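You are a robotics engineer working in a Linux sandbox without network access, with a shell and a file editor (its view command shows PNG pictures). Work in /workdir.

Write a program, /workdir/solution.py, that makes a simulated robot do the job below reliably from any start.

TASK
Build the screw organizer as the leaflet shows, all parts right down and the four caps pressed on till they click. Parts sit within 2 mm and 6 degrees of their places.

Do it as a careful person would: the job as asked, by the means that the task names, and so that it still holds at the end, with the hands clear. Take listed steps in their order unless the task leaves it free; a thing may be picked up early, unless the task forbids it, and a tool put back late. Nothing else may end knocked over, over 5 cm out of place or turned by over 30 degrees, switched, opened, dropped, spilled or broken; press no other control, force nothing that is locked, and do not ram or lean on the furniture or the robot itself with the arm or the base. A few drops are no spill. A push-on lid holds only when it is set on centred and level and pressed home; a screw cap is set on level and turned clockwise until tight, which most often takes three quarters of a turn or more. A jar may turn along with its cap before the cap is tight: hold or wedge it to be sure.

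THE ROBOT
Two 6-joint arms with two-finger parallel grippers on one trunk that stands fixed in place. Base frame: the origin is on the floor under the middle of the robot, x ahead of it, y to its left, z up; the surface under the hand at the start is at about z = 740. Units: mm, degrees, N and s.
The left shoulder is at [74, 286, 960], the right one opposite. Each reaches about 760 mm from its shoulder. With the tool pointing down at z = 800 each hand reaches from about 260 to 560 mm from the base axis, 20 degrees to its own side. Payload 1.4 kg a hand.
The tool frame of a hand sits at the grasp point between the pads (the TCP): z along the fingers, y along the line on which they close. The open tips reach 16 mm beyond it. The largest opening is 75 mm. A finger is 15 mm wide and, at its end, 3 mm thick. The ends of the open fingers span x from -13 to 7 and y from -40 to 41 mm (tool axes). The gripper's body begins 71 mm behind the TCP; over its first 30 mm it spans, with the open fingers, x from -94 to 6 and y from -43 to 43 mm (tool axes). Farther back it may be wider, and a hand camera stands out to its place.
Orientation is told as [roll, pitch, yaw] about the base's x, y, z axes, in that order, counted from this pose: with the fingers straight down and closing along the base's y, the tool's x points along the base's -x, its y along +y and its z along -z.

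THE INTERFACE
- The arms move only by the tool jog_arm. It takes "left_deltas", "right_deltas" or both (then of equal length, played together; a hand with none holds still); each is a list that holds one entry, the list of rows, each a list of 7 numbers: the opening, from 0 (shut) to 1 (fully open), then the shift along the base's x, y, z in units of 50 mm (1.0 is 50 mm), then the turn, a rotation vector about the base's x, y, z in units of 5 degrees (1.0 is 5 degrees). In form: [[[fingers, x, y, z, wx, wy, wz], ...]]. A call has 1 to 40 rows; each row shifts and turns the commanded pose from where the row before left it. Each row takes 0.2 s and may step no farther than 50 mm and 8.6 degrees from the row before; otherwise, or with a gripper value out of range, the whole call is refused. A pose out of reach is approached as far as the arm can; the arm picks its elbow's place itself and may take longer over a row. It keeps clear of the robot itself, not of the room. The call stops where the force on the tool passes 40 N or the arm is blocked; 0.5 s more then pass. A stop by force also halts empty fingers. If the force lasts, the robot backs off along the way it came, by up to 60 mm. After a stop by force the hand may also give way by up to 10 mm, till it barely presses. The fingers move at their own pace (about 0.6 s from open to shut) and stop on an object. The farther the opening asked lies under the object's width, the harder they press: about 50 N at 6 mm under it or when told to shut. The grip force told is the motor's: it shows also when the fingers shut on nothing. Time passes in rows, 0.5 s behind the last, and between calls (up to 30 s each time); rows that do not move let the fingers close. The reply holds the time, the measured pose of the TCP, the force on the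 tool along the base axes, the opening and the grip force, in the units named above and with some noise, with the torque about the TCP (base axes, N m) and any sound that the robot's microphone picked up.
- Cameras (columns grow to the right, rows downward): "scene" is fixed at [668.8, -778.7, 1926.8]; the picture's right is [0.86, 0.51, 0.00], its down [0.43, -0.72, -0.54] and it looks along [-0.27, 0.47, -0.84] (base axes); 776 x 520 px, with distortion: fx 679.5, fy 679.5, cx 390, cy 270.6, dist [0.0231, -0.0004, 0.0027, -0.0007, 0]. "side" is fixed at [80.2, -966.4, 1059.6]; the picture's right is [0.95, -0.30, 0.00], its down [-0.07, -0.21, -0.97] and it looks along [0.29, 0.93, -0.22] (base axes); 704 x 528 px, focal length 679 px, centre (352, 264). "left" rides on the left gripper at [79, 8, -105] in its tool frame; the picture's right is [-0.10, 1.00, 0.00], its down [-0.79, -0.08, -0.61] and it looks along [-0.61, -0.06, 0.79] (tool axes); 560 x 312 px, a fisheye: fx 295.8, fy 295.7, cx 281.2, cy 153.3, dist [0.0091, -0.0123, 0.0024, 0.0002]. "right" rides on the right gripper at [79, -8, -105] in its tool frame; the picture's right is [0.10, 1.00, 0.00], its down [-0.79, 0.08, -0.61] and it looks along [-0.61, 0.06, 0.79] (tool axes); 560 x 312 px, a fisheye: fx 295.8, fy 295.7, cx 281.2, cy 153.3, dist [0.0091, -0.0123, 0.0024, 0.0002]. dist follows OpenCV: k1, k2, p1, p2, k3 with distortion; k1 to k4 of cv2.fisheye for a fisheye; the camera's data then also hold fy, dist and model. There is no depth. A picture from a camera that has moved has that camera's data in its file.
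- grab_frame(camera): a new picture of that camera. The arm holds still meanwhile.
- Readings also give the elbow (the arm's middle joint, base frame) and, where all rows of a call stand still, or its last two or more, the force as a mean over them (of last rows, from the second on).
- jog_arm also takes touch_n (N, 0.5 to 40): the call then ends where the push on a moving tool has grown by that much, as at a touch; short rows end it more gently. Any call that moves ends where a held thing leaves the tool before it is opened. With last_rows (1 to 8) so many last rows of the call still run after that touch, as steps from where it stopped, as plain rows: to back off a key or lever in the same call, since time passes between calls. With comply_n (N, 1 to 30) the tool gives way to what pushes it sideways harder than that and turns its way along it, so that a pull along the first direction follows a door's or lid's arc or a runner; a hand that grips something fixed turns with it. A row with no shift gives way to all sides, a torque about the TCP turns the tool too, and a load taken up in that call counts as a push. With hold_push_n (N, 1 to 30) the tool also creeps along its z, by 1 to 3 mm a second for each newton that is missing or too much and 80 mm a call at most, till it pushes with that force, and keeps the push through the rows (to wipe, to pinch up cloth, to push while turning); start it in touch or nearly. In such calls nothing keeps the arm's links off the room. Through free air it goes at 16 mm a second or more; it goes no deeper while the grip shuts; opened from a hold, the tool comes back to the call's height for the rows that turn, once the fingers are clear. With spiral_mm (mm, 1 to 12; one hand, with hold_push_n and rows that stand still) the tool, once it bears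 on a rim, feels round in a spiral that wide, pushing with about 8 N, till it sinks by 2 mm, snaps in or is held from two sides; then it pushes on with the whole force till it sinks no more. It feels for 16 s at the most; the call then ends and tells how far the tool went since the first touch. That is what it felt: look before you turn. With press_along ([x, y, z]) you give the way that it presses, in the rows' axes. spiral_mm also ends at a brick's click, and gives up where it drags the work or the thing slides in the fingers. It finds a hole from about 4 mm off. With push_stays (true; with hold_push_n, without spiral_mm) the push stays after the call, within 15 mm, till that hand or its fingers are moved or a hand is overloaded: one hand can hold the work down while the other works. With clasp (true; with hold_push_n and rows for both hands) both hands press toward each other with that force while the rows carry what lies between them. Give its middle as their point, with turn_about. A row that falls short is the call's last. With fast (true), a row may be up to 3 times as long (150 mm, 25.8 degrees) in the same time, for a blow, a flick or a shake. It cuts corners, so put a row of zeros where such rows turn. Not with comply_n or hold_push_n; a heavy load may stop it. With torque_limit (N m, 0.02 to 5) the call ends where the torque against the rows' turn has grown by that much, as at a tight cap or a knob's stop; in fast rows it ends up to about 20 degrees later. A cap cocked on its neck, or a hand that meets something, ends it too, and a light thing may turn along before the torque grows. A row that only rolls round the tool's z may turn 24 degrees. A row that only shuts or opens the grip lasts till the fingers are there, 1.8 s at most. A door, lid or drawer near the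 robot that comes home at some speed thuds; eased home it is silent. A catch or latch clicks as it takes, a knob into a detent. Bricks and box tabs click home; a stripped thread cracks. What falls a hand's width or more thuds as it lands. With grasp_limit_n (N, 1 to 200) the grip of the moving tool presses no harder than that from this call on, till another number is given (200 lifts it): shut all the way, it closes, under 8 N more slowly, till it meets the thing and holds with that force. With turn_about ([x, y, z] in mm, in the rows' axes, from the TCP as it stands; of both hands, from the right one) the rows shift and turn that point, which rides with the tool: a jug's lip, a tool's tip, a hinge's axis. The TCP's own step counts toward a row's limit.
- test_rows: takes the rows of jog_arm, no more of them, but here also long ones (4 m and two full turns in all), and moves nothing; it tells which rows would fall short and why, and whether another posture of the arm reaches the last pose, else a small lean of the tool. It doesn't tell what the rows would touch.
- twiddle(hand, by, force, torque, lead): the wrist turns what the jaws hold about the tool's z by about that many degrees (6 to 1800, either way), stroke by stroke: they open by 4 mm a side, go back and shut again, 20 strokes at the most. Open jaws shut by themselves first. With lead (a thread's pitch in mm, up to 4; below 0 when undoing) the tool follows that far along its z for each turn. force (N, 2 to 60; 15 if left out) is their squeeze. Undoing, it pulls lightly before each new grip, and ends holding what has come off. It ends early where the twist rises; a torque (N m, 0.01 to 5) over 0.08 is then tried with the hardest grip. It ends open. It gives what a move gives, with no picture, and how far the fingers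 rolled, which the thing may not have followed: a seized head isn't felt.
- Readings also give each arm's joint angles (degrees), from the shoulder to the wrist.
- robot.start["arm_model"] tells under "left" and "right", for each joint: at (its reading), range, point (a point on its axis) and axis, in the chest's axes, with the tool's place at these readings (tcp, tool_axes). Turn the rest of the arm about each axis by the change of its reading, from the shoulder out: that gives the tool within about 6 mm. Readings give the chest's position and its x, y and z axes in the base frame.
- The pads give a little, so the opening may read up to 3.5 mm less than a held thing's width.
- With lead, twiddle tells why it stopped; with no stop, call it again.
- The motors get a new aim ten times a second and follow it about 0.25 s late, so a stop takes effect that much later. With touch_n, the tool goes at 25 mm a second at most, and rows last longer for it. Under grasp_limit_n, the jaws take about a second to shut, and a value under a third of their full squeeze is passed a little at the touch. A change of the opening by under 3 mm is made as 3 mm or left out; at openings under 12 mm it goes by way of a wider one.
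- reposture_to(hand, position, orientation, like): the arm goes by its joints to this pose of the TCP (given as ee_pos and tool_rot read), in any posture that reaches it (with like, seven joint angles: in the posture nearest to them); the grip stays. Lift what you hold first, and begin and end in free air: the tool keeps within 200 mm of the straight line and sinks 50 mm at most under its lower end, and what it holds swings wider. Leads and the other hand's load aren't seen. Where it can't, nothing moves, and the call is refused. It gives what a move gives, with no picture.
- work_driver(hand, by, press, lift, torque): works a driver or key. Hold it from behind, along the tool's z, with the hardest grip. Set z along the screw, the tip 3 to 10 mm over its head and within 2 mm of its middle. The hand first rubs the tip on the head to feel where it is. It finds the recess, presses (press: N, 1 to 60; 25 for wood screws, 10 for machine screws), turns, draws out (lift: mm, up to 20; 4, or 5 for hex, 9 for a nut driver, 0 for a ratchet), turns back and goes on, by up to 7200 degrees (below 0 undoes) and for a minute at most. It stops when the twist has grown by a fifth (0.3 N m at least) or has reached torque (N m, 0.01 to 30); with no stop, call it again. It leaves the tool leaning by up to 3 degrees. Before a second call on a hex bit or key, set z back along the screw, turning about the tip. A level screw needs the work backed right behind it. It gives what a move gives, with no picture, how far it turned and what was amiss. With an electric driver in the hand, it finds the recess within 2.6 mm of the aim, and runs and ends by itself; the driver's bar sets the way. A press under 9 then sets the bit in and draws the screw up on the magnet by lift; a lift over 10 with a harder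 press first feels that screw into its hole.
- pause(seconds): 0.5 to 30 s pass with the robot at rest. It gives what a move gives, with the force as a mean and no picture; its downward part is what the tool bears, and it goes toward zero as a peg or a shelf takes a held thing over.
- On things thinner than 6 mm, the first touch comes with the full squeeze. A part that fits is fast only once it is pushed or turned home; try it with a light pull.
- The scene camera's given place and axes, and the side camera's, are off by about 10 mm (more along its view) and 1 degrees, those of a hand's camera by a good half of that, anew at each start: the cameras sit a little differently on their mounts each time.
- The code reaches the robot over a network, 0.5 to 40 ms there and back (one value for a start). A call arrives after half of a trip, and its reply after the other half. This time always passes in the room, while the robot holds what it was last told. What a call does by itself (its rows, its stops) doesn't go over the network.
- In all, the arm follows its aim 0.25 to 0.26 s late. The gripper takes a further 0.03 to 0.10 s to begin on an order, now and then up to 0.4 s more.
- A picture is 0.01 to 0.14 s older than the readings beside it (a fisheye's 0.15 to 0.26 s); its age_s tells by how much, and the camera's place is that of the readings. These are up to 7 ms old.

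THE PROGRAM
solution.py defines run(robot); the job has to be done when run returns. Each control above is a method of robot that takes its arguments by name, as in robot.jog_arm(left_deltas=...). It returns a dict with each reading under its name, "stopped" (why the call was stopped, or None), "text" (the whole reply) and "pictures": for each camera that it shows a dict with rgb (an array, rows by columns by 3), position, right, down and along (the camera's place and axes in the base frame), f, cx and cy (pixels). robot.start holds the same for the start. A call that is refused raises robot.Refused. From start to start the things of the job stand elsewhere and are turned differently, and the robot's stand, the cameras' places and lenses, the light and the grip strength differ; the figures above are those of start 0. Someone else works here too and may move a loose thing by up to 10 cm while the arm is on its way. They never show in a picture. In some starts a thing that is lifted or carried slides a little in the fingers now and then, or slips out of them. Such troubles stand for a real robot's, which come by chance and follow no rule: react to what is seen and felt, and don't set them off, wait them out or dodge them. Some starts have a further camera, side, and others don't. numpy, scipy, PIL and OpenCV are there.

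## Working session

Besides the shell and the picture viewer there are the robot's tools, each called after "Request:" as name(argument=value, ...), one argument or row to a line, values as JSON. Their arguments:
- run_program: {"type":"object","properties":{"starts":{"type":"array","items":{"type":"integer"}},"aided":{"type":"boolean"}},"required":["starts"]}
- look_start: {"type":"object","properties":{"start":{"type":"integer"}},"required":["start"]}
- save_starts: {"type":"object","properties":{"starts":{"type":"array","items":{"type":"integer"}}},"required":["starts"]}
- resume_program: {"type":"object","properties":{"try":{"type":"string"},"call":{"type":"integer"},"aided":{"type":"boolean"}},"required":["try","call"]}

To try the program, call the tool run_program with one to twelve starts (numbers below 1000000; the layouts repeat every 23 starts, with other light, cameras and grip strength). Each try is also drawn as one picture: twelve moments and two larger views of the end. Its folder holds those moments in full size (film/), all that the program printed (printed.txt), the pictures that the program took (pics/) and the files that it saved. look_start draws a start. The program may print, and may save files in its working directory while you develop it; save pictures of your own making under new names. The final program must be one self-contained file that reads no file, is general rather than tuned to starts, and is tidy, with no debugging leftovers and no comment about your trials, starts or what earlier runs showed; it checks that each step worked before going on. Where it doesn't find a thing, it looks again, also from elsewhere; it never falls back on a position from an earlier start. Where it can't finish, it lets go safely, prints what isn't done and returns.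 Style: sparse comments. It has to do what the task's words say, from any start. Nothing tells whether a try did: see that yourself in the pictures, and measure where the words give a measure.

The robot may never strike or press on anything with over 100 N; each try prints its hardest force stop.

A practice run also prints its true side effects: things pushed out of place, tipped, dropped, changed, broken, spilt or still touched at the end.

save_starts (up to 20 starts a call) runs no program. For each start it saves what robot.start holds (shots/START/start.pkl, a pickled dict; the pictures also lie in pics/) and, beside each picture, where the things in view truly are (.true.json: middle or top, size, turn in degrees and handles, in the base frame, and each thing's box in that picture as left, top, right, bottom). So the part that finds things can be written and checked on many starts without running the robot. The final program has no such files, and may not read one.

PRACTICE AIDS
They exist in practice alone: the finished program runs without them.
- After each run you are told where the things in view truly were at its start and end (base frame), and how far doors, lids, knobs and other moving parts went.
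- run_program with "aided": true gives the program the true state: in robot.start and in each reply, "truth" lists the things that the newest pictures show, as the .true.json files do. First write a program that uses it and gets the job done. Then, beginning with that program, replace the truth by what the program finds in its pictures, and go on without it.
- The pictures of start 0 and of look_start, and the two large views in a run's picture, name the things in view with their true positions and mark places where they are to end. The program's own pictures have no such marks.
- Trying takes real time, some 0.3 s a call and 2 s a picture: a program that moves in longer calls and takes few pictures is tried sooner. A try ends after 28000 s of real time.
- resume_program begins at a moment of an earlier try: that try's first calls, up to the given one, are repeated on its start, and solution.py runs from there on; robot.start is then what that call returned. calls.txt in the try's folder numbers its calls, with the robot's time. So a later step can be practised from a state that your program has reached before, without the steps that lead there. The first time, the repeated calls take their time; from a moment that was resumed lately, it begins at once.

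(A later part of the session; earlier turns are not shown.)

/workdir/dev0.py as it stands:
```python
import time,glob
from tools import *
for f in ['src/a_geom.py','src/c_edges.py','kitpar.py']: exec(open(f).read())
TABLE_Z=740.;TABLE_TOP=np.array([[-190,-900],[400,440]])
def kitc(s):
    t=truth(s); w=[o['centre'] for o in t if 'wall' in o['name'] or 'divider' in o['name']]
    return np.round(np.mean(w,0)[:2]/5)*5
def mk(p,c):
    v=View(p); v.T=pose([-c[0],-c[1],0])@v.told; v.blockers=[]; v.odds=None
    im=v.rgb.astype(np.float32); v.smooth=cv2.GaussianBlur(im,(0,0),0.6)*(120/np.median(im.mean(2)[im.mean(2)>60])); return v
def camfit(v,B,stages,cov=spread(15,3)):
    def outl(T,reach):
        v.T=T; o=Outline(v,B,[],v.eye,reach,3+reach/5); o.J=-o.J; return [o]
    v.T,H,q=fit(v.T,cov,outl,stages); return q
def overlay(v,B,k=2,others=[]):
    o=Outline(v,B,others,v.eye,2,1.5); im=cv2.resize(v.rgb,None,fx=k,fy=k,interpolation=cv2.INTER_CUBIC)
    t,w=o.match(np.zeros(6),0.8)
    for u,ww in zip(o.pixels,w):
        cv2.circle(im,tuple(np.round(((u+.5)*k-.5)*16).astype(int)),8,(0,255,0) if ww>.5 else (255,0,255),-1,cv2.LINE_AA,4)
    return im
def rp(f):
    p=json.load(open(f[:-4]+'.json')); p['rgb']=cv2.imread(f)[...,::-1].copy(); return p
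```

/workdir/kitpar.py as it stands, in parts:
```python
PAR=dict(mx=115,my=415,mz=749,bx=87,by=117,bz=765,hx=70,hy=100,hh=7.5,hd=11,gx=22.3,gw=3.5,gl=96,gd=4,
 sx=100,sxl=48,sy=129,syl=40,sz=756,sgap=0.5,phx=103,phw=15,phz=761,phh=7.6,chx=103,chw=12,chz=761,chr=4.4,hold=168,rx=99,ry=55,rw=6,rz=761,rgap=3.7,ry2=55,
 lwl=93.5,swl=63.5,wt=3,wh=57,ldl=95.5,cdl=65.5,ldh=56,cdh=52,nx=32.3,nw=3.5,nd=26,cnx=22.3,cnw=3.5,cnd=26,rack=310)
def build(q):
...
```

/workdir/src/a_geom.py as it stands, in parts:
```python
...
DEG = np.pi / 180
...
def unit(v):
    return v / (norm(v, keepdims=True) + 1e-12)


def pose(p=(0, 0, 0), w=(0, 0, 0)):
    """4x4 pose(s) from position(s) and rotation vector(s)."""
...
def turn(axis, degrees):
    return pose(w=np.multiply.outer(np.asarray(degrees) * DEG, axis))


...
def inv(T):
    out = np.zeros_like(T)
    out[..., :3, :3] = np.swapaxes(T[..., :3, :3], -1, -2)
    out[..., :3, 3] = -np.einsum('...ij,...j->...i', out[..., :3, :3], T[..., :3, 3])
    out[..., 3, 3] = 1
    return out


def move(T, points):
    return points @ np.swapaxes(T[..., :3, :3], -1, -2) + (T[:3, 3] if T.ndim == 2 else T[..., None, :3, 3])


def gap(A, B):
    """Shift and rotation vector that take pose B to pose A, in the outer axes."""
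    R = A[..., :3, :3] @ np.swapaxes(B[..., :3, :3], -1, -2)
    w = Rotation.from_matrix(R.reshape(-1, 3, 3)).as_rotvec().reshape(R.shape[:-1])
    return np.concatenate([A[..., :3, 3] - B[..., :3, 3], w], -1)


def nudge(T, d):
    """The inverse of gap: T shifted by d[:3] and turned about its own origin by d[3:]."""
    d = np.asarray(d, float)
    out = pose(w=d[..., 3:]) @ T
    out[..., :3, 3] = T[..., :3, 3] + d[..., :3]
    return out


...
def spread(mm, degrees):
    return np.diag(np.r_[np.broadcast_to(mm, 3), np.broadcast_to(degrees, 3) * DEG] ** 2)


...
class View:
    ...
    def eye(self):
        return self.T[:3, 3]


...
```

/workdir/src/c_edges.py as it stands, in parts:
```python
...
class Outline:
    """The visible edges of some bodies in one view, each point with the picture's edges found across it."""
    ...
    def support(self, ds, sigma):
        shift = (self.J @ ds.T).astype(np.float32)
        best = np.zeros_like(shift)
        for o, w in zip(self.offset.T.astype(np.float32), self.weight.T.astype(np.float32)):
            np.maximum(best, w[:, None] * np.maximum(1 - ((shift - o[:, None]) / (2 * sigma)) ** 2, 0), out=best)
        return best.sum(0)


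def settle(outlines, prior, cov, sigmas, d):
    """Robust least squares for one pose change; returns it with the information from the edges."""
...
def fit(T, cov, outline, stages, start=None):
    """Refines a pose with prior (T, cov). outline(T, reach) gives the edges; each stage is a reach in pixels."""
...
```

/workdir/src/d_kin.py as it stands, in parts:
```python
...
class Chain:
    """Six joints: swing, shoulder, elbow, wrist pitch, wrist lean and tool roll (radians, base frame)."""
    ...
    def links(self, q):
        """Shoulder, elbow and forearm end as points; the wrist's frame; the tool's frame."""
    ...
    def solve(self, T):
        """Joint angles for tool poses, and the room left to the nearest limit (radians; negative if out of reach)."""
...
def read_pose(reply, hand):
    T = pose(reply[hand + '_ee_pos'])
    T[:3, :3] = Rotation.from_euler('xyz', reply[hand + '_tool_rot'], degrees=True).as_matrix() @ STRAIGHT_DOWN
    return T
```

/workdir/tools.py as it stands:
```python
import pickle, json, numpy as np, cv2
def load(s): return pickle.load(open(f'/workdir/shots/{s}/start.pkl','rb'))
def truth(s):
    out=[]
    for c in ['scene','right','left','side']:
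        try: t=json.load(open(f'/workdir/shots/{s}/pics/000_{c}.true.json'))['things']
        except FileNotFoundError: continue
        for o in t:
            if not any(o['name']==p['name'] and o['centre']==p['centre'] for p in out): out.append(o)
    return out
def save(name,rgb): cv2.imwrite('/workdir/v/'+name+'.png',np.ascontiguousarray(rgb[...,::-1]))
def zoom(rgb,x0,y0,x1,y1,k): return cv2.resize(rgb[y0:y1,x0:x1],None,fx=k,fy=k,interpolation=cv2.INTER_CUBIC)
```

```bash
cd /workdir && ls runs runs/006_start3 runs/006_start3/pics | head -80; cat t2.py t5.py
```

```text
runs:
003_start6
004_start0
005_start14
005_start32
005_start9
006_start12
006_start21
006_start3
006_start9

runs/006_start3:
calls.txt
film
film.png
log.pkl
pics
printed.txt
solution.py

runs/006_start3/pics:
000_left.json
000_left.png
000_right.json
000_right.png
000_scene.json
000_scene.png
000_side.json
000_side.png
005_left.json
005_left.png
006_right.json
006_right.png
008_left.json
008_left.png
009_right.json
009_right.png
014_left.json
014_left.png
015_right.json
015_right.png
021_left.json
021_left.png
022_right.json
022_right.png
025_left.json
025_left.png
026_right.json
026_right.png
031_left.json
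031_left.png
032_right.json
032_right.png
038_left.json
038_left.png
039_right.json
039_right.png
042_left.json
042_left.png
043_right.json
043_right.png
048_left.json
048_left.png
049_right.json
049_right.png
055_left.json
055_left.png
056_right.json
056_right.png
058_left.json
058_left.png
059_right.json
059_right.png
064_left.json
064_left.png
065_right.json
065_right.png
071_left.json
071_left.png
072_right.json
exec(open('dev0.py').read())
B=build(PAR); rng=np.random.default_rng(0)
def multi(v):
    T0=v.T; o=Outline(v,B,[],v.eye,45,9); o.J=-o.J
    cov=spread(10,3) if v.fisheye else spread(10,1)
    ds=rng.normal(size=(2500,6))*np.sqrt(np.diag(cov)); sc=o.support(ds,4)
    c=[settle([o],np.zeros(6),cov,[6,5,4,3,3,2,2],ds[i])[0] for i in np.argsort(-sc)[:14]]
    d=c[np.argmax(o.support(np.array(c),2))]
    v.T=nudge(T0,d); return camfit(v,B,[12,6,3,2])
res=[]
items=[(s,c,load(s)['pictures'][c],kitc(s)) for s in range(40) for c in ('scene','side','left','right')]
items+=[(100,f[-13:-4],rp(f),(395,-120)) for f in sorted(glob.glob('runs/004_start0/pics/0*_left.png'))[1:]+sorted(glob.glob('runs/004_start0/pics/0*_right.png'))[1:]]
for s,c,p,k in items:
    v=mk(p,k); T0=v.T
    try: q=multi(v)
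    except Exception as e: q=0
    res.append((s,c,p,k,v.T,q,gap(v.T,T0)))
pickle.dump(res,open('fits.pkl','wb'))
for cam in ('scene','side','left','right'):
    r=[x for x in res if cam in x[1]]
    print(cam,np.round([x[5] for x in r],2))
    g=np.array([x[6] for x in r if x[5]>.42])*[1,1,1,57.3,57.3,57.3]; print(len(g),g.mean(0).round(1),g.std(0).round(1),abs(g).max(0).round(1))
exec(open('dev0.py').read())
d=load(0)
def tool(d,h): 
    T=np.eye(4); T[:3,:3]=Rotation.from_euler('xyz',d[h+'_tool_rot'],degrees=True).as_matrix()@np.diag([-1.,1,-1]); T[:3,3]=d[h+'_ee_pos']; return T
for h in('left','right'):
    M=np.mean([inv(tool(load(s),h))@View(load(s)['pictures'][h]).told for s in range(20)],0); print(h,M.round(4), np.std([inv(tool(load(s),h))@View(load(s)['pictures'][h]).told for s in range(20)],0).max(0))
v=View(d['pictures']['left']); v.T=inv(tool(d,'left'))@v.told
for sg,prs in ((-1,[((220.5,126),(301,119)),((194,166),(289,162)),((121,251),(232,250)),((116,267),(230,274)),((168,270),(300,273)),((176,250),(303,250))]),(1,[((383,114),(305,119)),((420,153),(324,157)),((490,214),(389,232)),((507,244),(399,266)),((515,258),(405,288)),((326,280),(190,280)),((461,254),(330,273)),((448,230),(325,247))])):
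    for a,b in prs:
        ra,rb=v.rays(np.array([a,b],float)); t=np.linalg.lstsq(np.c_[ra,-rb],np.array([0,sg*37.5,0]),rcond=None)[0]
        print(sg,(v.eye+rb*t[1]).round(1),(ra*t[0]-rb*t[1]-[0,sg*37.5,0]).round(1))
res=pickle.load(open('fits.pkl','rb')); F={(r[0],r[1]):r for r in res}
vs=View(d['pictures']['side']); vs.T=F[0,'side'][4]
Tt=F[0,'right'][4]@inv(inv(tool(d,'right'))@View(d['pictures']['right']).told); vs.T=inv(Tt)@vs.T
z=lambda x,y:np.array([170+(x+.5)/3-.5,(y+.5)/3-.5])
def onp(px,y):
    r=vs.rays(z(*px)); return (vs.eye+r*(y-vs.eye[1])/r[1]).round(0)
for n,px,y in [('tip',(592,645),-39),('tip',(622,642),-39),('mid',(720,520),-48),('m2',(790,470),-55),('end',(857,447),-58),('end',(857,424),-58),('top',(585,425),-58),('plate',(540,385),-20),('plate',(818,375),-40),('cyl',(610,360),0),('cyl',(748,360),0),('cyl',(597,90),0),('blk',(805,300),0),('mot',(897,130),0),('mot',(860,215),0),('mot',(860,30),0),('cam',(298,278),-8),('cam',(388,275),-8),('cam',(345,236),-8),('cam',(340,322),-8),('rod',(500,265),-4)]: print(n,onp(px,y))
```

View /workdir/start0/pics/000_scene.png

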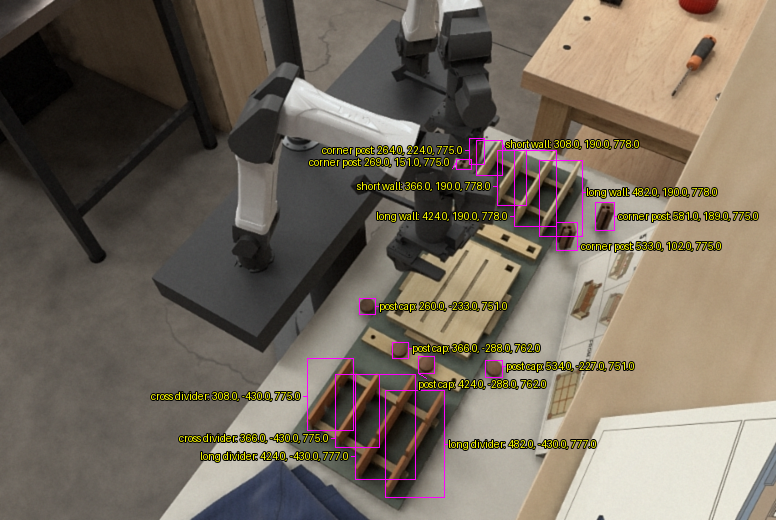

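```bash
cd /workdir && cat > t6.py <<'E'
exec(open('dev0.py').read()); exec(open('src/d_kin.py').read())
np.set_printoptions(linewidth=200,suppress=True,precision=2)
for s in (3,9,12,21):
    S,kit,log=pickle.load(open(f'runs/006_start{s}/log.pkl','rb'))
    mv=[l for l in log if l[0]=='move']
    for h in ('left','right'):
        ch=Chain(S['arm_model'][h],S['chest position'],-1 if h=='left' else 1)
        band=[];bias=[];Q=[];F=[]
        for k in range(9):
            a,b=mv[4*k+2],mv[4*k+3]
            qa,qb=[ch.solve(read_pose(m[2],h))[0] for m in (a,b)]
            u=np.sign(a[1][h]-b[1][h]); ea,eb=qa-a[1][h],qb-b[1][h]
            band.append(-(ea-eb)*u/2/DEG); bias.append((ea+eb)/2/DEG); Q.append(qa/DEG)
        band,bias=np.array(band),np.array(bias)
        print(s,h,'band',band.mean(0),band.std(0),'bias',bias.mean(0),bias.std(0))
        if s==3:
            for q,b,c in zip(Q,band,bias): print('   ',q.round(0),b,c)
print(mv[2][2]['text'])
E
OMP_NUM_THREADS=1 python t6.py
```

```text
3 left band [0.33 1.05 0.84 0.62 0.74 0.84] [0.13 0.29 0.18 0.13 0.15 0.18] bias [ 0.05  0.16  0.28 -0.06  0.03  0.06] [0.11 0.16 0.22 0.19 0.11 0.12]
    [-14.  24.  99.  33. -27. -71.] [0.33 1.25 0.88 0.59 0.68 0.8 ] [ 0.14  0.03  0.45 -0.32  0.23  0.14]
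    [-16.   2. 121.  28.  -6. -63.] [0.26 0.93 0.84 0.84 0.44 0.71] [-0.04  0.04  0.45 -0.18 -0.03 -0.15]
    [  -9.   -3.  134.   43.   11. -101.] [0.09 0.44 1.23 0.49 0.93 1.26] [ 0.1   0.17  0.31 -0.23  0.03  0.14]
    [-13.  31.  79.  60.  15.   4.] [0.26 1.45 0.65 0.52 0.75 0.84] [-0.05  0.08  0.39  0.05 -0.16 -0.12]
    [-11.  22.  96.  50.  14.  21.] [0.32 1.43 0.6  0.81 0.77 0.8 ] [ 0.3   0.43 -0.09  0.2  -0.06  0.21]
    [-21.  10. 107.  56. -21. -34.] [0.43 0.87 0.87 0.49 0.75 0.64] [-0.07  0.26  0.35 -0.12  0.08  0.03]
    [-28.  17. 106.  47. -29. -60.] [0.35 1.05 0.95 0.67 0.87 0.95] [ 0.02 -0.1   0.6  -0.28  0.15  0.07]
    [-35.  12. 107.  49. -15. -14.] [0.59 1.08 0.83 0.68 0.89 0.68] [0.05 0.36 0.   0.15 0.1  0.15]
    [-21.  -1. 120.  45.  -1.  65.] [0.32 0.97 0.67 0.47 0.58 0.91] [-0.02  0.21  0.03  0.17 -0.07  0.11]
3 right band [0.5  1.13 0.92 0.73 0.73 0.92] [0.12 0.24 0.14 0.09 0.08 0.09] bias [-0.02  0.29  0.08  0.04 -0.02 -0.05] [0.07 0.13 0.32 0.27 0.15 0.11]
    [-29.   8. 120.  49. -27.  27.] [0.46 1.06 0.73 0.53 0.78 0.88] [0.01 0.14 0.17 0.09 0.07 0.07]
    [ -6.   8. 119.  29. -12.   6.] [0.52 1.22 1.01 0.74 0.77 0.9 ] [-0.1   0.32  0.13 -0.03  0.03 -0.08]
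    [ -8.  40.  74.  47. -10. -16.] [0.46 1.55 0.81 0.76 0.65 0.99] [-0.11  0.56 -0.74  0.7   0.05  0.02]
    [  4.  13. 113.  26. -17. -63.] [0.64 1.07 0.99 0.86 0.71 0.76] [-0.1   0.38 -0.04  0.22 -0.06 -0.28]
    [ -5.  -2. 128.  43.  18.  23.] [0.72 0.82 0.75 0.72 0.67 0.99] [ 0.1   0.19  0.22 -0.02 -0.02  0.11]
    [  2.  26.  89.  37.  11. -33.] [0.52 1.42 0.83 0.73 0.72 1.05] [-0.04  0.2   0.39 -0.21 -0.28 -0.08]
    [  6.   4. 120.  42.   2. -70.] [0.31 0.79 1.05 0.65 0.72 0.82] [ 0.05  0.15  0.08 -0.02 -0.25 -0.12]
    [ -6.  18. 106.  29. -23. -13.] [0.41 1.   1.18 0.84 0.63 0.92] [-0.03  0.38  0.31 -0.28  0.05 -0.12]
    [-26.  13. 107.  50. -27.  71.] [0.5  1.2  0.92 0.73 0.89 0.99] [ 0.07  0.25  0.24 -0.13  0.2   0.02]
9 left band [0.49 1.09 0.93 0.77 0.83 0.63] [0.04 0.22 0.14 0.08 0.14 0.08] bias [ 0.05  0.12  0.14  0.12  0.1  -0.  ] [0.06 0.1  0.18 0.2  0.13 0.08]
9 right band [0.33 0.98 0.93 0.86 0.77 0.6 ] [0.11 0.27 0.14 0.19 0.13 0.06] bias [-0.    0.25 -0.05  0.12  0.06 -0.08] [0.08 0.1  0.11 0.07 0.09 0.13]
12 left band [0.46 1.42 0.86 0.94 0.86 0.85] [0.07 0.23 0.25 0.16 0.15 0.11] bias [-0.    0.28 -0.04  0.22 -0.01  0.02] [0.09 0.15 0.18 0.16 0.17 0.15]
12 right band [0.45 1.35 1.01 0.71 0.89 0.74] [0.09 0.27 0.14 0.12 0.1  0.08] bias [-0.07  0.22  0.2  -0.01 -0.07 -0.09] [0.06 0.12 0.1  0.07 0.12 0.09]
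21 left band [0.46 1.3  1.   0.95 0.73 0.67] [0.09 0.2  0.12 0.09 0.08 0.1 ] bias [ 0.07  0.12  0.24 -0.05  0.07  0.14] [0.05 0.14 0.14 0.15 0.16 0.09]
21 right band [0.44 1.32 0.8  0.67 0.7  0.73] [0.07 0.29 0.26 0.18 0.13 0.11] bias [ 0.04  0.17  0.16  0.09  0.08 -0.05] [0.07 0.22 0.24 0.19 0.13 0.06]
time_s: 5.8
left_ee_pos: [319.4, 83.5, 907.4]
left_tool_rot: [-2.5, -10.4, -36.4]
left_ft_force: [-5.3, 2.5, -2.0]
left_mean force: [-4.43, 2.57, -1.64]
left_ft_torque: [-0.01, -0.11, -0.05]
left_opening: 75.0
left_gripper_force: 0.0
left_joint angles: [38.5, 16.0, 0.0, 102.0, 51.5, 87.8, 2.1]
left_elbow: [133.1, 242.1, 1214.0]
right_ee_pos: [369.7, -404.5, 884.8]
right_tool_rot: [-23.4, -4.1, 69.5]
right_ft_force: [-5.2, -0.7, -1.2]
right_mean force: [-4.88, -0.18, -0.8]
right_ft_torque: [0.06, -0.05, -0.01]
right_opening: 75.0
right_gripper_force: 0.0
right_joint angles: [-11.0, -2.1, 0.0, 133.2, 25.1, 90.0, -79.6]
right_elbow: [70.1, -302.1, 1224.0]
left joints allow a turn about the tool's z of: [120.0, -120.0]
right joints allow a turn about the tool's z of: [210.0, -30.0]
chest position: [-0.1, 0.0, 959.9]
chest axes: [[1.0, 0.0, 0.0], [0.0, 1.0, 0.0], [0.0, 0.0, 1.0]]
```

```bash
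cd /workdir && cat > t7.py <<'E'
exec(open('dev0.py').read()); exec(open('src/d_kin.py').read())
np.set_printoptions(linewidth=200,suppress=True,precision=2)
B=build(PAR); rng=np.random.default_rng(0)
def multi(v):
    T0=v.T; o=Outline(v,B,[],v.eye,45,9); o.J=-o.J
    cov=spread(10,3) if v.fisheye else spread(10,1)
    ds=rng.normal(size=(4000,6))*np.sqrt(np.diag(cov)); sc=o.support(ds,4)
    c=[settle([o],np.zeros(6),cov,[6,5,4,3,3,2,2],ds[i])[0] for i in np.argsort(-sc)[:24]]
    d=c[np.argmax(o.support(np.array(c),2))]
    v.T=nudge(T0,d); return cf(v,[12,6,3,2])
def cf(v,stages):
    def outl(T,reach):
        v.T=T; o=Outline(v,B,[],v.eye,reach,3+reach/5); o.J=-o.J; return [o]
    v.T,H,q=fit(v.T,spread(15,3),outl,stages); return q,H
out={}
for s in (3,9,12,21):
    S,kit,log=pickle.load(open(f'runs/006_start{s}/log.pkl','rb'))
    for h in ('left','right'):
        ch=Chain(S['arm_model'][h],S['chest position'],-1 if h=='left' else 1)
        rec=[]; last=('move',None,S)
        for l in [('pic',h,S['pictures'][h])]+log:
            if l[0]=='move': last=l
            elif l[1]==h:
                v=mk(l[2],kit); T0=v.T
                try: q,H=multi(v)
                except Exception as e: q,H=0,None
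                Tr=read_pose(last[2],h); qq=ch.solve(Tr)[0]
                rec.append(dict(q=qq,cmd=last[1][h] if last[1] else qq,read=Tr,told=v.told,T=pose([kit[0],kit[1],0])@v.T,qual=q,H=H,op=last[2][h+'_opening'],pic=l[2]))
                g=gap(v.T,T0)
                if s in(3,9): print(s,h,(qq/DEG).round(0),'%.2f'%q,g[:3].round(1),(g[3:]/DEG), np.sqrt(np.diag(np.linalg.inv(H+np.eye(6)*1e-6)))[:3] if H is not None else '')
        out[s,h]=(ch.root,ch.low,ch.high,rec)
pickle.dump(out,open('exp1fits.pkl','wb'))
E
time OMP_NUM_THREADS=1 OPENBLAS_NUM_THREADS=1 python t7.py
```

```text
3 left [-33.  20.  84.  76.   1. -33.] 0.58 [-0.7  7.4  0.5] [ 0.76  0.65 -0.45] [0.84 0.61 0.7 ]
3 left [-14.  24.  99.  33. -27. -71.] 0.63 [-4.2 -0.3 -4.4] [ 0.81  1.3  -0.49] [0.4  0.57 0.45]
3 left [-16.  22.  96.  38. -22. -75.] 0.63 [-4.2  2.3 -6.8] [ 1.11  1.13 -0.37] [0.43 0.7  0.51]
3 left [-16.   2. 121.  28.  -6. -63.] 0.65 [-3.4  4.1 -3.5] [ 0.55  1.28 -0.49] [0.37 0.73 0.53]
3 left [  -9.   -3.  134.   43.   11. -101.] 0.58 [-3.3 -3.5  0.3] [ 0.67  0.76 -0.6 ] [0.47 0.73 0.55]
3 left [-12.  -6. 132.  37.  15. -98.] 0.53 [-1.7 -1.5 -2.8] [0.98 1.05 0.16] [0.71 0.94 0.69]
3 left [-13.  31.  79.  60.  15.   4.] 0.60 [ 0.3  6.4 -1.6] [ 0.47  1.32 -0.81] [0.58 0.31 0.45]
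3 left [-11.  22.  96.  50.  14.  21.] 0.59 [ 1.8  8.4 -0.1] [ 0.39  1.12 -0.43] [0.45 0.3  0.41]
3 left [-9. 20. 93. 46.  9. 26.] 0.59 [ 0.8  6.3 -0.9] [ 0.2   1.57 -0.77] [0.61 0.33 0.53]
3 left [-21.  10. 107.  56. -21. -34.] 0.70 [-3.7  6.1  1. ] [ 0.45  1.15 -0.47] [0.36 0.63 0.43]
3 left [-28.  17. 106.  47. -29. -60.] 0.66 [-4.3  6.7 -1.9] [ 1.13  0.75 -0.7 ] [0.34 0.56 0.43]
3 left [-26.  15. 103.  52. -34. -56.] 0.62 [-5.7  3.5 -2.3] [ 1.02  0.9  -0.86] [0.42 0.92 0.51]
3 left [-35.  12. 107.  49. -15. -14.] 0.63 [-0.   8.9  0.4] [ 0.88  1.02 -0.41] [0.44 0.37 0.55]
3 left [-21.  -1. 120.  45.  -1.  65.] 0.56 [6.5 5.6 0.5] [ 0.7   1.84 -0.3 ] [0.58 0.4  0.56]
3 left [-19.   1. 123.  40.   4.  61.] 0.59 [6.5 4.9 1.4] [ 0.84  1.59 -0.81] [0.42 0.35 0.47]
3 right [29. 13. 92. 74.  1. 29.] 0.59 [-6.1  0.8  6.4] [-1.25 -1.27  2.1 ] [0.85 0.76 0.69]
3 right [-29.   8. 120.  49. -27.  27.] 0.53 [-9.8  0.5  6. ] [-1.65 -1.27  1.81] [0.51 0.83 0.64]
3 right [-31.   6. 117.  54. -23.  23.] 0.56 [-9.4  2.2  5.4] [-1.31 -0.8   2.14] [0.55 0.87 0.67]
3 right [ -6.   8. 119.  29. -12.   6.] 0.69 [-8.6 -0.4  5.2] [-2.02 -0.8   1.61] [0.32 0.36 0.4 ]
3 right [ -8.  40.  74.  47. -10. -16.] 0.68 [-7.3 -2.7  7.1] [-2.01 -0.81  1.34] [0.58 0.43 0.42]
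3 right [-10.  39.  70.  43.  -5. -12.] 0.64 [-7.7  0.2  5.4] [-1.86 -0.04  1.72] [1.56 1.46 2.35]
3 right [  4.  13. 113.  26. -17. -63.] 0.64 [-2.5 -5.6  8.4] [-1.82 -1.52  1.12] [0.64 0.22 0.45]
3 right [ -5.  -2. 128.  43.  18.  23.] 0.59 [-7.6  4.9  7.3] [-1.05  0.03  1.95] [0.4  0.72 0.54]
3 right [ -4.  -5. 125.  38.  13.  27.] 0.69 [-9.6  3.2  5.8] [-1.75  0.16  1.5 ] [0.37 0.81 0.5 ]
3 right [  2.  26.  89.  37.  11. -33.] 0.64 [-6.   0.6  7.9] [-1.99 -0.13  1.75] [0.67 0.29 0.57]
3 right [  6.   4. 120.  42.   2. -70.] 0.45 [-0.6  0.2 11.9] [-1.41 -1.14  2.13] [0.62 0.56 0.53]
3 right [  8.   2. 118.  47.  -3. -65.] 0.45 [-0.2 -3.5 11.3] [-1.69 -1.32  1.86] [0.81 0.47 0.62]
3 right [ -6.  18. 106.  29. -23. -13.] 0.72 [-7.2 -3.2  4.5] [-2.19 -1.22  1.44] [0.38 0.32 0.41]
3 right [-26.  13. 107.  50. -27.  71.] 0.65 [-8.2  5.   6.3] [-1.34 -0.93  2.25] [0.81 1.06 0.44]
3 right [-24.  15. 110.  46. -22.  67.] 0.62 [-7.2  3.6  7.4] [-1.16 -0.72  1.8 ] [0.64 0.84 0.45]
9 left [-31.  15.  85.  80.  -1. -30.] 0.61 [-6.2 -3.9 -2.4] [ 0.47 -3.56 -2.92] [0.9  0.69 0.63]
9 left [-11.  31.  87.  65. -21.  46.] 0.61 [-1.4 -4.2  4.8] [ 1.13 -1.99 -2.72] [0.55 0.69 0.32]
9 left [ -9.  32.  84.  61. -25.  41.] 0.67 [-2.1 -6.3  5.1] [ 1.46 -1.3  -3.  ] [0.62 0.75 0.31]
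9 left [ 21.  21. 104.  57.  23. -48.] 0.68 [-8.8 -6.  -4.3] [ 3.42 -2.15 -3.03] [0.46 0.8  0.31]
9 left [ -2.  36.  76.  61. -10. -23.] 0.65 [-4.1 -2.9  0.1] [ 2.18 -1.35 -2.41] [0.6  0.71 0.36]
9 left [  0.  35.  79.  66.  -5. -28.] 0.70 [-5.9 -4.  -2.4] [ 2.22 -1.95 -3.24] [0.46 0.61 0.32]
9 left [ -9.  20. 105.  36. -17. -43.] 0.64 [-6.5 -4.4  1.7] [ 2.16 -1.76 -2.43] [0.44 0.69 0.68]
9 left [-17.  12. 117.  41. -28.   1.] 0.60 [-6.3 -3.1  2.6] [ 1.75 -2.22 -2.39] [0.45 0.39 0.39]
9 left [-16.  14. 113.  46. -24.   6.] 0.59 [-6.5 -4.2  1.9] [ 1.59 -2.61 -2.8 ] [0.46 0.37 0.42]
9 left [ -2. -11. 137.  32. -17. -43.] 0.64 [-6.2 -5.2 -0.2] [ 2.93 -2.16 -1.5 ] [0.31 0.67 0.43]
9 left [-15.  14. 105.  57.   1.  15.] 0.57 [-3.4 -1.2  0.9] [ 1.45 -3.32 -2.55] [0.64 0.33 0.5 ]
9 left [-13.  16. 108.  53.  -3.  10.] 0.59 [-4.6 -2.5  1.1] [ 1.3  -3.06 -3.12] [0.5  0.29 0.41]
9 left [ -9.  25.  97.  63. -15. -38.] 0.70 [-6.3 -3.7 -2.2] [ 1.44 -2.61 -2.86] [0.41 0.51 0.39]
9 left [ 12.  -1. 134.  30.  21. -35.] 0.59 [-8.2 -3.1 -3.3] [ 3.84 -3.03 -1.65] [0.32 0.48 0.4 ]
9 left [ 14.   1. 131.  25.  17. -30.] 0.64 [-7.9 -4.3 -2.5] [ 3.77 -2.53 -1.68] [0.26 0.54 0.34]
9 right [33. 18. 87. 75. -1. 32.] 0.64 [-7.9 12.2 -6.4] [ 1.31 -3.33 -2.18] [0.75 0.57 0.55]
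9 right [  3.   5. 127.  31. -14.  96.] 0.55 [0.1 2.1 3.8] [-0.45 -3.21 -2.37] [0.68 0.66 0.37]
9 right [  5.   7. 123.  27. -19.  92.] 0.50 [0.5 1.7 4. ] [-0.17 -2.91 -2.92] [0.91 0.81 0.41]
9 right [  8. -16. 146.  19. -19.  76.] 0.49 [-0.9  4.5  4.1] [ 0.6  -3.11 -2.8 ] [0.65 0.81 0.71]
9 right [ 18. -15. 141.  27.   0. 104.] 0.50 [0.4 2.7 6.5] [ 0.49 -3.67 -2.36] [0.89 0.9  0.84]
9 right [ 20. -17. 144.  32.   5.  99.] 0.50 [2.2 3.3 6.3] [ 0.89 -3.84 -2.65] [0.61 0.84 0.79]
9 right [ 10.  14. 109.  59.  -8.  99.] 0.54 [ 2.6  1.2 -0.6] [-1.01 -3.66 -2.59] [0.77 0.77 0.48]
9 right [ 21. -18. 139.  36.  19. 103.] 0.60 [1.8 3.3 7.4] [ 0.88 -4.43 -1.96] [0.56 0.69 0.65]
9 right [ 23. -16. 136.  40.  23. 108.] 0.62 [2.7 2.4 6.7] [ 0.83 -4.59 -2.07] [0.52 0.62 0.64]
9 right [  6.  20. 103.  62.  -3.  11.] 0.60 [-5.9  8.7 -6.2] [ 0.17 -3.68 -2.03] [0.44 0.45 0.36]
9 right [10. 25. 92. 56.  7. 86.] 0.58 [2.4 4.5 1. ] [ 0.   -3.98 -1.92] [0.55 0.52 0.47]
9 right [12. 26. 96. 52.  3. 81.] 0.53 [ 2.4  3.6 -0.3] [-0.16 -4.05 -2.44] [0.64 0.51 0.46]
9 right [ 23.  14. 107.  75.  21.  55.] 0.64 [ -2.5   8.2 -10.3] [ 0.98 -5.29 -1.49] [0.44 0.69 0.52]
9 right [ 21.   1. 117.  50.  -4. -10.] 0.57 [-10.2   8.8  -3.2] [ 1.5  -2.46 -1.94] [0.56 0.38 0.56]
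9 right [ 23.   3. 114.  46.  -8.  -5.] 0.61 [-9.4  7.6 -2.2] [ 1.32 -2.32 -2.1 ] [0.61 0.39 0.57]
real	0m13.677s
user	0m13.437s
sys	0m0.236s
```

```bash
cd /workdir && cat > t8.py <<'E'
exec(open('dev0.py').read()); exec(open('src/d_kin.py').read())
np.set_printoptions(linewidth=220,suppress=True,precision=2)
D=pickle.load(open('exp1fits.pkl','rb'))
def axes(ch,q):
    sh,el,en,W,T=ch.links(q); ac=W[:3,1]
    return [(ch.root,Z),(sh,ac),(el,ac),(en,ac),(W[:3,3],W[:3,0]),(W[:3,3],T[:3,2])]
def design(ch,r):
    q=r['q']; A=axes(ch,q); p=r['told'][:3,3]
    J=np.array([np.r_[np.cross(a,p-o),a] for o,a in A]).T
    sh,el,en,W,T=ch.links(q)
    masses=[(1.5,(sh+el)/2),(1.2,(el+en)/2),(0.5,(en+W[:3,3])/2),(1.2,move(W@turn(X,q[4]/DEG),np.array([0,0,60.])))]
    first=[0,0,1,2,3,3]
    tau=np.array([sum(m*9.81*np.cross(c-o,-Z)@a for m,c in masses[first[j]:])/1000 for j,(o,a) in enumerate(A)])
    R=r['told'][:3,:3]; Mo=np.zeros((6,6)); Mo[:3,:3]=R; Mo[3:,3:]=R
    Bs=np.eye(6); Bs[:3,3:]=np.array([np.cross(a,p-ch.root) for a in np.eye(3)]).T
    sg=np.sign(r['cmd']-q)
    return dict(J=J,tau=tau,mount=Mo,base=Bs,sg=sg)
def blocks(r,d,use):
    J=d['J']*DEG
    b={'mount':d['mount']*[3,3,3,DEG,DEG,DEG]*1.2,'base':d['base']*[1.5,1.5,1.5,.1*DEG,.1*DEG,.1*DEG],'off':J*1.0,'back':J*d['sg']*.3,'sag':J*d['tau']*[0,.1,.15,.4,.4,0],'gain':J*(r['q']-[0,.3,1.8,.8,0,0])*.5,'sgn':J*np.sign(d['tau'])*[0,0,0,.3,.3,0],'sin':J*np.sin(r['q'])*.5,'cos':J*np.cos(r['q'])*.5}
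    return np.hstack([b[u] for u in use])
for use in (['mount'],['mount','off'],['mount','off','base'],['mount','off','back'],['mount','off','sag'],['mount','off','back','sag'],['mount','off','back','sag','base'],['mount','off','back','sag','gain'],['mount','off','back','sag','sin','cos'],['mount','off','back','sag','sgn'],['mount','off','back','sag','base','gain']):
    res=[];ll=0;xs=[]
    for (s,h),(root,lo,hi,rec) in D.items():
        ch=Chain.__new__(Chain); ch.root=root
        rec=[r for r in rec if r['qual']>.4]
        A=[blocks(r,design(ch,r),use) for r in rec]; y=[gap(r['T'],r['told']) for r in rec]
        C=[np.linalg.inv(r['H']+np.eye(6)*1e-6)*.7+spread(.2,.05) for r in rec]
        W=[np.linalg.inv(c) for c in C]
        N=np.eye(A[0].shape[1])+sum(a.T@w@a for a,w in zip(A,W)); g=sum(a.T@w@yy for a,w,yy in zip(A,W,y))
        x=np.linalg.solve(N,g); xs.append(x)
        ll+=sum(yy@w@yy for yy,w in zip(y,W))-g@x+np.linalg.slogdet(N)[1]
        for a,w,yy,r in zip(A,W,y,rec):
            xx=np.linalg.solve(N-a.T@w@a,g-a.T@w@yy); e=yy-a@xx
            tip=r['read'][:3,3]-r['told'][:3,3]
            res.append(np.r_[e[:3],e[3:]/DEG,e[:3]+np.cross(e[3:],tip)])
    res=np.array(res); print(use,round(ll),res.std(0))
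    if len(use)>=5 and use[-1]in('base',):
        print(np.array(xs).round(1))
E
OMP_NUM_THREADS=1 OPENBLAS_NUM_THREADS=1 python t8.py
```

```text
['mount'] 60364 [3.42 2.59 2.95 1.26 1.39 0.38 1.96 2.31 2.06]
['mount', 'off'] 11757 [1.57 1.91 1.72 0.24 0.36 0.25 1.42 2.06 1.66]
['mount', 'off', 'base'] 6516 [0.92 1.44 1.04 0.2  0.3  0.24 0.78 1.65 0.89]
['mount', 'off', 'back'] 7981 [1.59 1.63 1.7  0.21 0.35 0.13 1.49 1.59 1.7 ]
['mount', 'off', 'sag'] 8585 [1.44 1.97 1.23 0.26 0.33 0.25 1.22 2.08 1.03]
['mount', 'off', 'back', 'sag'] 5299 [1.41 1.67 1.16 0.24 0.32 0.14 1.19 1.59 0.99]
['mount', 'off', 'back', 'sag', 'base'] 2492 [0.71 0.76 0.93 0.15 0.19 0.09 0.57 0.65 0.78]
[[ 1.1 -1.  -0.6 -0.2 -0.3 -0.3 -0.1  0.4  0.3  0.9 -0.4  0.6 -0.5 -0.2 -0.1 -0.1 -0.5 -0.4  0.   0.1 -0.   0.5  0.2  0.   3.2  0.1  1.5 -0.  -1.7 -0. ]
 [-0.4  0.7 -2.8  0.1  0.4 -0.9  0.  -0.2 -0.6 -0.8  0.8 -1.  -0.6 -0.2 -0.  -0.1 -0.3 -0.3  0.   0.4  1.2 -0.1  0.3  0.  -0.5  2.7 -0.1 -0.5 -5.6  0. ]
 [ 0.2 -0.1 -1.1 -0.3 -0.6  1.  -0.4 -1.4  0.7 -2.6 -2.   1.1 -0.5 -0.2 -0.1 -0.2 -0.2 -0.3  0.   1.  -0.1  1.2  1.7  0.  -4.2 -3.6  1.  -0.9  1.1 -0. ]
 [ 1.4 -0.3  0.3 -0.4  0.2  1.   0.2 -1.4  0.2 -2.8  0.6  1.5 -0.5  0.   0.  -0.  -0.4 -0.2  0.   1.1  0.5  1.6  1.3  0.  -5.9  0.   0.7 -3.2 -3.9  0. ]
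 [ 2.3  0.6 -2.8  0.2 -1.   1.1  0.2 -0.4  0.9 -0.2  1.   2.7 -0.6 -0.3 -0.1 -0.2 -0.3 -0.3  0.   0.5 -0.3  0.7  0.7  0.   2.7 -1.2  2.1  0.1 -0.9  0. ]
 [-1.2  1.3  3.6 -0.6  0.5 -1.   1.1  0.1 -0.8  1.8  3.9 -1.5 -0.7 -0.4 -0.1 -0.2 -0.6 -0.2  0.   0.3  1.4  0.1  0.2  0.   6.1  3.2  0.3  0.6 -4.7  0.1]
 [-0.3  1.8 -2.2 -0.2  0.4 -0.5  0.2 -0.7  1.  -0.7  0.6 -0.7 -0.6 -0.2 -0.1 -0.3 -0.3 -0.2  0.   0.5 -0.1  0.3  1.7  0.   0.3  1.6  0.9  2.  -1.9  0. ]
 [-0.2  0.2 -3.4 -0.1 -0.3 -0.1 -0.3 -0.4  0.2  1.6 -1.2 -0.1 -0.6 -0.4 -0.2 -0.1 -0.3 -0.3  0.   0.5  0.2  1.2  0.5  0.   6.2 -0.7 -0.1 -0.7 -3.  -0. ]]
['mount', 'off', 'back', 'sag', 'gain'] 4373 [1.24 1.37 1.21 0.23 0.33 0.18 1.1  1.17 0.99]
['mount', 'off', 'back', 'sag', 'sin', 'cos'] 4203 [1.22 1.38 1.23 0.23 0.32 0.19 1.07 1.2  1.  ]
['mount', 'off', 'back', 'sag', 'sgn'] 5115 [1.44 1.68 1.16 0.24 0.32 0.14 1.26 1.61 0.98]
['mount', 'off', 'back', 'sag', 'base', 'gain'] 2506 [0.67 0.76 0.95 0.15 0.19 0.1  0.55 0.65 0.78]
```

```bash
cd /workdir && cat > t9.py <<'E'
src=open('t8.py').read().split('for use in')[0]; exec(src)
def blocks(r,d,ch):
    J=d['J']*DEG; q=r['q']; sh,el,en,W,T=ch.links(q); p=r['told'][:3,3]; A=axes(ch,q)
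    z3=np.zeros(3)
    L=np.array([np.r_[unit(v),z3] for v in (sh-ch.root,el-sh,en-el,W[:3,3]-en,W[:3,1],W[:3,0])]).T
    tilts=[]
    for (o,a),v in zip(A[1:5],(el-sh,en-el,W[:3,2],W[:3,2])):
        for b in (unit(v),np.cross(unit(v),a)): tilts.append(np.r_[np.cross(b,p-o),b]*DEG)
    b={'mp':d['mount'][:,:3],'mr':d['mount'][:,3:]*DEG,'bxy':d['base'][:,:2],'bz':d['base'][:,2:3],'br':d['base'][:,3:5]*DEG,'off':J[:,:3],'offw':J[:,3:],'back1':(J*d['sg'])[:,:1],'back':(J*d['sg'])[:,1:4],'backw':(J*d['sg'])[:,4:],'sag':(J*d['tau'])[:,1:3],'sagw':(J*d['tau'])[:,3:5],'gain':J*(q-[0,.3,1.8,.8,0,0]),'sgn':(J*np.tanh(d['tau']*5))[:,3:5],'sin':np.c_[J*np.sin(q),J*np.cos(q)],'sin2':np.c_[J*np.sin(2*q),J*np.cos(2*q)],'len':L,'tilt':np.array(tilts).T}
    return b
data=[]
for (s,h),(root,lo,hi,rec) in D.items():
    ch=Chain.__new__(Chain); ch.root=root
    rec=[r for r in rec if r['qual']>.4]
    data.append(([blocks(r,design(ch,r),ch) for r in rec],[gap(r['T'],r['told']) for r in rec],[np.linalg.inv(r['H']+np.eye(6)*1e-6) for r in rec],[design(ch,r)['J']*DEG for r in rec],rec))
keys=list(data[0][0][0]); sz={k:data[0][0][0][k].shape[1] for k in keys}
from scipy.optimize import minimize
from scipy.linalg import block_diag
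def build_(t):
    s=np.exp(t); sc=np.concatenate([np.full(sz[k],s[i]) for i,k in enumerate(keys)]); out=[]
    for b,y,C,J,rec in data:
        A=np.vstack([np.hstack([bb[k] for k in keys]) for bb in b])*sc
        N=block_diag(*[c*s[-4]+spread(s[-3],s[-2])+j@j.T*s[-1]**2 for c,j in zip(C,J)])
        out.append((A,N,np.concatenate(y),sc,rec))
    return out
def nll(t):
    tot=0
    for A,N,y,sc,rec in build_(t):
        K=A@A.T+N; Lc=np.linalg.cholesky(K); z=np.linalg.solve(Lc,y); tot+=z@z+2*np.log(np.diag(Lc)).sum()
    return tot
t0=np.log([6,1,3,2,.3,1,1,.15,.1,.1,.1,.4,.2,.1,.2,.1,1,.1,.5,.1,.03,.03])
r=minimize(nll,t0,method='L-BFGS-B',bounds=[(-6,3)]*len(t0),options=dict(maxiter=60)); print(r.fun,dict(zip(keys+['Hs','np','nr','nj'],np.exp(r.x).round(3).tolist())))
res=[]
for A,N,y,sc,rec in build_(r.x):
    Ki=np.linalg.inv(A@A.T+N); x=A.T@Ki@y*sc; i=0; print(' | '.join(k+' '+' '.join('%.2f'%v for v in x[sum(sz[kk] for kk in keys[:n]):][:sz[k]]) for n,k in enumerate(keys) if np.exp(r.x[n])>.01))
    al=Ki@y
    for k,rr in enumerate(rec):
        sl=slice(6*k,6*k+6); e=np.linalg.solve(Ki[sl,sl],al[sl]); tip=rr['read'][:3,3]-rr['told'][:3,3]
        res.append(np.r_[e[:3],e[3:]/DEG,e[:3]+np.cross(e[3:],tip)])
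print(np.std(res,0))
E
time OMP_NUM_THREADS=1 OPENBLAS_NUM_THREADS=1 python t9.py
```

```text
-3549.832459070964 {'mp': 5.478, 'mr': 0.408, 'bxy': 5.567, 'bz': 0.105, 'br': 0.603, 'off': 0.524, 'offw': 1.956, 'back1': 0.181, 'back': 0.057, 'backw': 0.096, 'sag': 0.055, 'sagw': 0.156, 'gain': 0.021, 'sgn': 0.181, 'sin': 0.002, 'sin2': 0.031, 'len': 0.932, 'tilt': 0.039, 'Hs': 0.737, 'np': 0.239, 'nr': 0.004, 'nj': 0.026}
mp 4.01 -3.42 -2.40 | mr -0.29 -0.34 -0.29 | bxy 5.47 -0.25 | bz 0.00 | br -0.07 -0.50 | off -0.01 0.51 -0.08 | offw 1.26 -0.33 0.50 | back1 -0.16 | back -0.06 -0.04 -0.03 | backw -0.13 -0.10 | sag 0.02 0.01 | sagw 0.17 -0.04 | gain -0.01 -0.00 0.00 -0.00 0.00 -0.02 | sgn 0.09 0.11 | sin2 -0.02 -0.00 -0.00 -0.00 0.00 0.04 -0.01 0.00 0.01 0.01 0.01 0.01 | len -0.00 0.65 -0.66 0.81 -0.24 0.24 | tilt 0.01 0.03 0.02 -0.03 0.03 -0.00 0.03 -0.00
mp 0.92 1.68 -9.04 | mr 0.11 -0.18 -0.28 | bxy -2.01 3.67 | bz -0.00 | br -0.07 -1.12 | off 0.04 0.39 -0.12 | offw -0.66 0.74 -2.10 | back1 -0.19 | back -0.06 -0.02 -0.03 | backw -0.08 -0.08 | sag 0.05 0.05 | sagw 0.16 -0.01 | gain -0.00 -0.00 0.00 -0.00 0.00 0.00 | sgn 0.08 0.16 | sin2 -0.01 -0.00 -0.00 -0.00 -0.00 0.00 0.02 -0.00 0.01 0.00 0.01 0.03 | len 0.21 0.26 0.34 0.24 0.15 0.50 | tilt 0.00 0.01 -0.00 -0.00 0.03 0.00 0.03 -0.00
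mp -2.09 -1.07 -3.25 | mr -0.40 0.08 0.22 | bxy -8.27 -5.95 | bz 0.01 | br -0.21 0.08 | off -0.31 -1.28 0.37 | offw -2.41 -2.09 2.48 | back1 -0.18 | back -0.04 -0.03 -0.05 | backw -0.06 -0.08 | sag 0.09 0.03 | sagw -0.02 -0.02 | gain -0.00 0.00 -0.00 0.00 0.00 -0.00 | sgn 0.21 0.23 | sin2 -0.00 0.01 0.02 0.01 0.00 -0.00 -0.00 -0.01 -0.01 -0.01 0.01 0.03 | len 0.50 1.22 0.26 -0.59 -0.25 -0.90 | tilt -0.01 -0.01 0.01 0.01 0.01 0.00 0.01 0.00
mp 3.16 -1.66 1.77 | mr -0.54 0.72 0.62 | bxy -10.30 -0.47 | bz 0.00 | br -0.21 -1.28 | off 0.18 0.25 0.07 | offw -2.60 0.42 2.39 | back1 -0.16 | back -0.02 -0.01 -0.03 | backw -0.11 -0.07 | sag 0.06 0.00 | sagw 0.11 0.02 | gain 0.00 0.00 -0.00 -0.00 -0.00 0.01 | sgn 0.24 0.25 | sin2 -0.00 0.00 -0.01 0.01 -0.00 0.00 -0.01 0.01 -0.01 0.00 -0.00 -0.02 | len -0.40 0.72 -0.21 -0.39 -0.42 -0.01 | tilt -0.00 0.02 -0.01 0.00 -0.02 -0.00 -0.02 -0.00
mp 4.48 1.76 -9.49 | mr 0.20 -0.15 0.04 | bxy 1.97 -2.29 | bz 0.01 | br 0.03 -0.67 | off 0.26 -0.25 0.41 | offw 0.06 1.09 4.47 | back1 -0.19 | back -0.08 -0.02 -0.05 | backw -0.09 -0.10 | sag 0.06 0.03 | sagw 0.10 0.07 | gain -0.00 0.00 0.00 0.00 -0.00 0.00 | sgn 0.19 0.12 | sin2 -0.01 0.01 0.00 -0.00 -0.01 0.02 0.00 -0.00 -0.01 -0.00 -0.01 -0.01 | len 0.14 1.67 0.92 -0.03 0.22 -0.93 | tilt -0.01 -0.02 0.04 0.01 -0.00 0.00 -0.00 0.00
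mp -1.76 5.44 12.82 | mr -0.66 -0.19 -0.28 | bxy 9.66 4.15 | bz -0.00 | br 0.25 -0.95 | off 1.24 0.43 0.18 | offw 1.79 4.01 -2.65 | back1 -0.20 | back -0.11 -0.04 -0.07 | backw -0.16 -0.06 | sag 0.05 0.02 | sagw -0.03 0.02 | gain 0.00 -0.00 0.00 0.00 -0.00 0.02 | sgn 0.17 0.00 | sin2 0.01 0.00 -0.02 -0.00 -0.00 -0.00 -0.01 0.01 0.00 -0.00 -0.00 -0.02 | len -0.12 -0.15 1.19 -0.08 0.33 1.60 | tilt 0.01 -0.00 -0.00 0.01 0.01 -0.00 0.01 -0.00
mp 0.81 6.17 -8.08 | mr -0.38 0.07 -0.03 | bxy -0.35 3.82 | bz 0.00 | br 0.18 -0.59 | off 0.28 -0.36 0.45 | offw -0.36 0.90 -1.38 | back1 -0.18 | back -0.06 -0.05 -0.08 | backw -0.09 -0.08 | sag 0.06 0.03 | sagw 0.04 0.04 | gain -0.00 0.00 0.00 -0.00 -0.00 0.01 | sgn 0.11 0.19 | sin2 -0.00 0.00 -0.01 0.00 -0.00 0.01 -0.01 -0.00 -0.00 0.00 -0.00 0.06 | len 0.17 1.35 0.91 0.88 -1.35 0.42 | tilt -0.01 -0.01 0.03 0.00 -0.01 -0.00 -0.01 -0.00
mp -1.13 0.51 -11.96 | mr -0.14 -0.27 -0.20 | bxy 9.70 -0.82 | bz -0.00 | br -0.14 -0.72 | off -0.29 -0.03 0.46 | offw 1.53 -1.17 0.07 | back1 -0.18 | back -0.11 -0.04 -0.03 | backw -0.08 -0.07 | sag 0.05 0.03 | sagw 0.15 0.03 | gain -0.00 0.00 -0.00 0.00 -0.00 -0.01 | sgn 0.16 0.17 | sin2 -0.02 -0.00 0.00 -0.01 -0.00 -0.02 0.00 -0.01 0.03 -0.00 0.00 0.00 | len -0.17 0.11 0.33 -0.28 -0.45 -0.04 | tilt -0.01 0.01 0.00 0.00 0.02 -0.00 0.02 0.00
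[0.58 0.71 0.88 0.11 0.17 0.08 0.45 0.61 0.73]
real	0m4.239s
user	0m4.152s
sys	0m0.064s
```

```bash
cd /workdir
python - <<'E'
import pickle,numpy as np,cv2
from tools import *
D=pickle.load(open('exp1fits.pkl','rb'))
rec=D[3,'left'][3]
ims=[cv2.resize(rec[i]['pic']['rgb'],None,fx=1.5,fy=1.5,interpolation=cv2.INTER_CUBIC) for i in (1,3,4,6)]
print([rec[i]['op'] for i in (1,3,4,6)], {k:v for k,v in rec[1]['pic'].items() if k!='rgb'})
save('a',np.vstack([np.hstack(ims[:2]),np.hstack(ims[2:])]))
E
```

```text
[75.0, 45.0, 23.0, 0.0] {'position': array([425.7, 133.2, 934.9]), 'right': array([-0.7909,  0.5808, -0.1926]), 'down': array([0.042 , 0.3656, 0.9298]), 'along': array([ 0.6104,  0.7274, -0.3136]), 'f': 295.8, 'cx': 281.2, 'cy': 153.3, 'fy': 295.7, 'dist': array([ 0.0091, -0.0123,  0.0024,  0.0002]), 'model': 'fisheye', 'age_s': 0.254}
```

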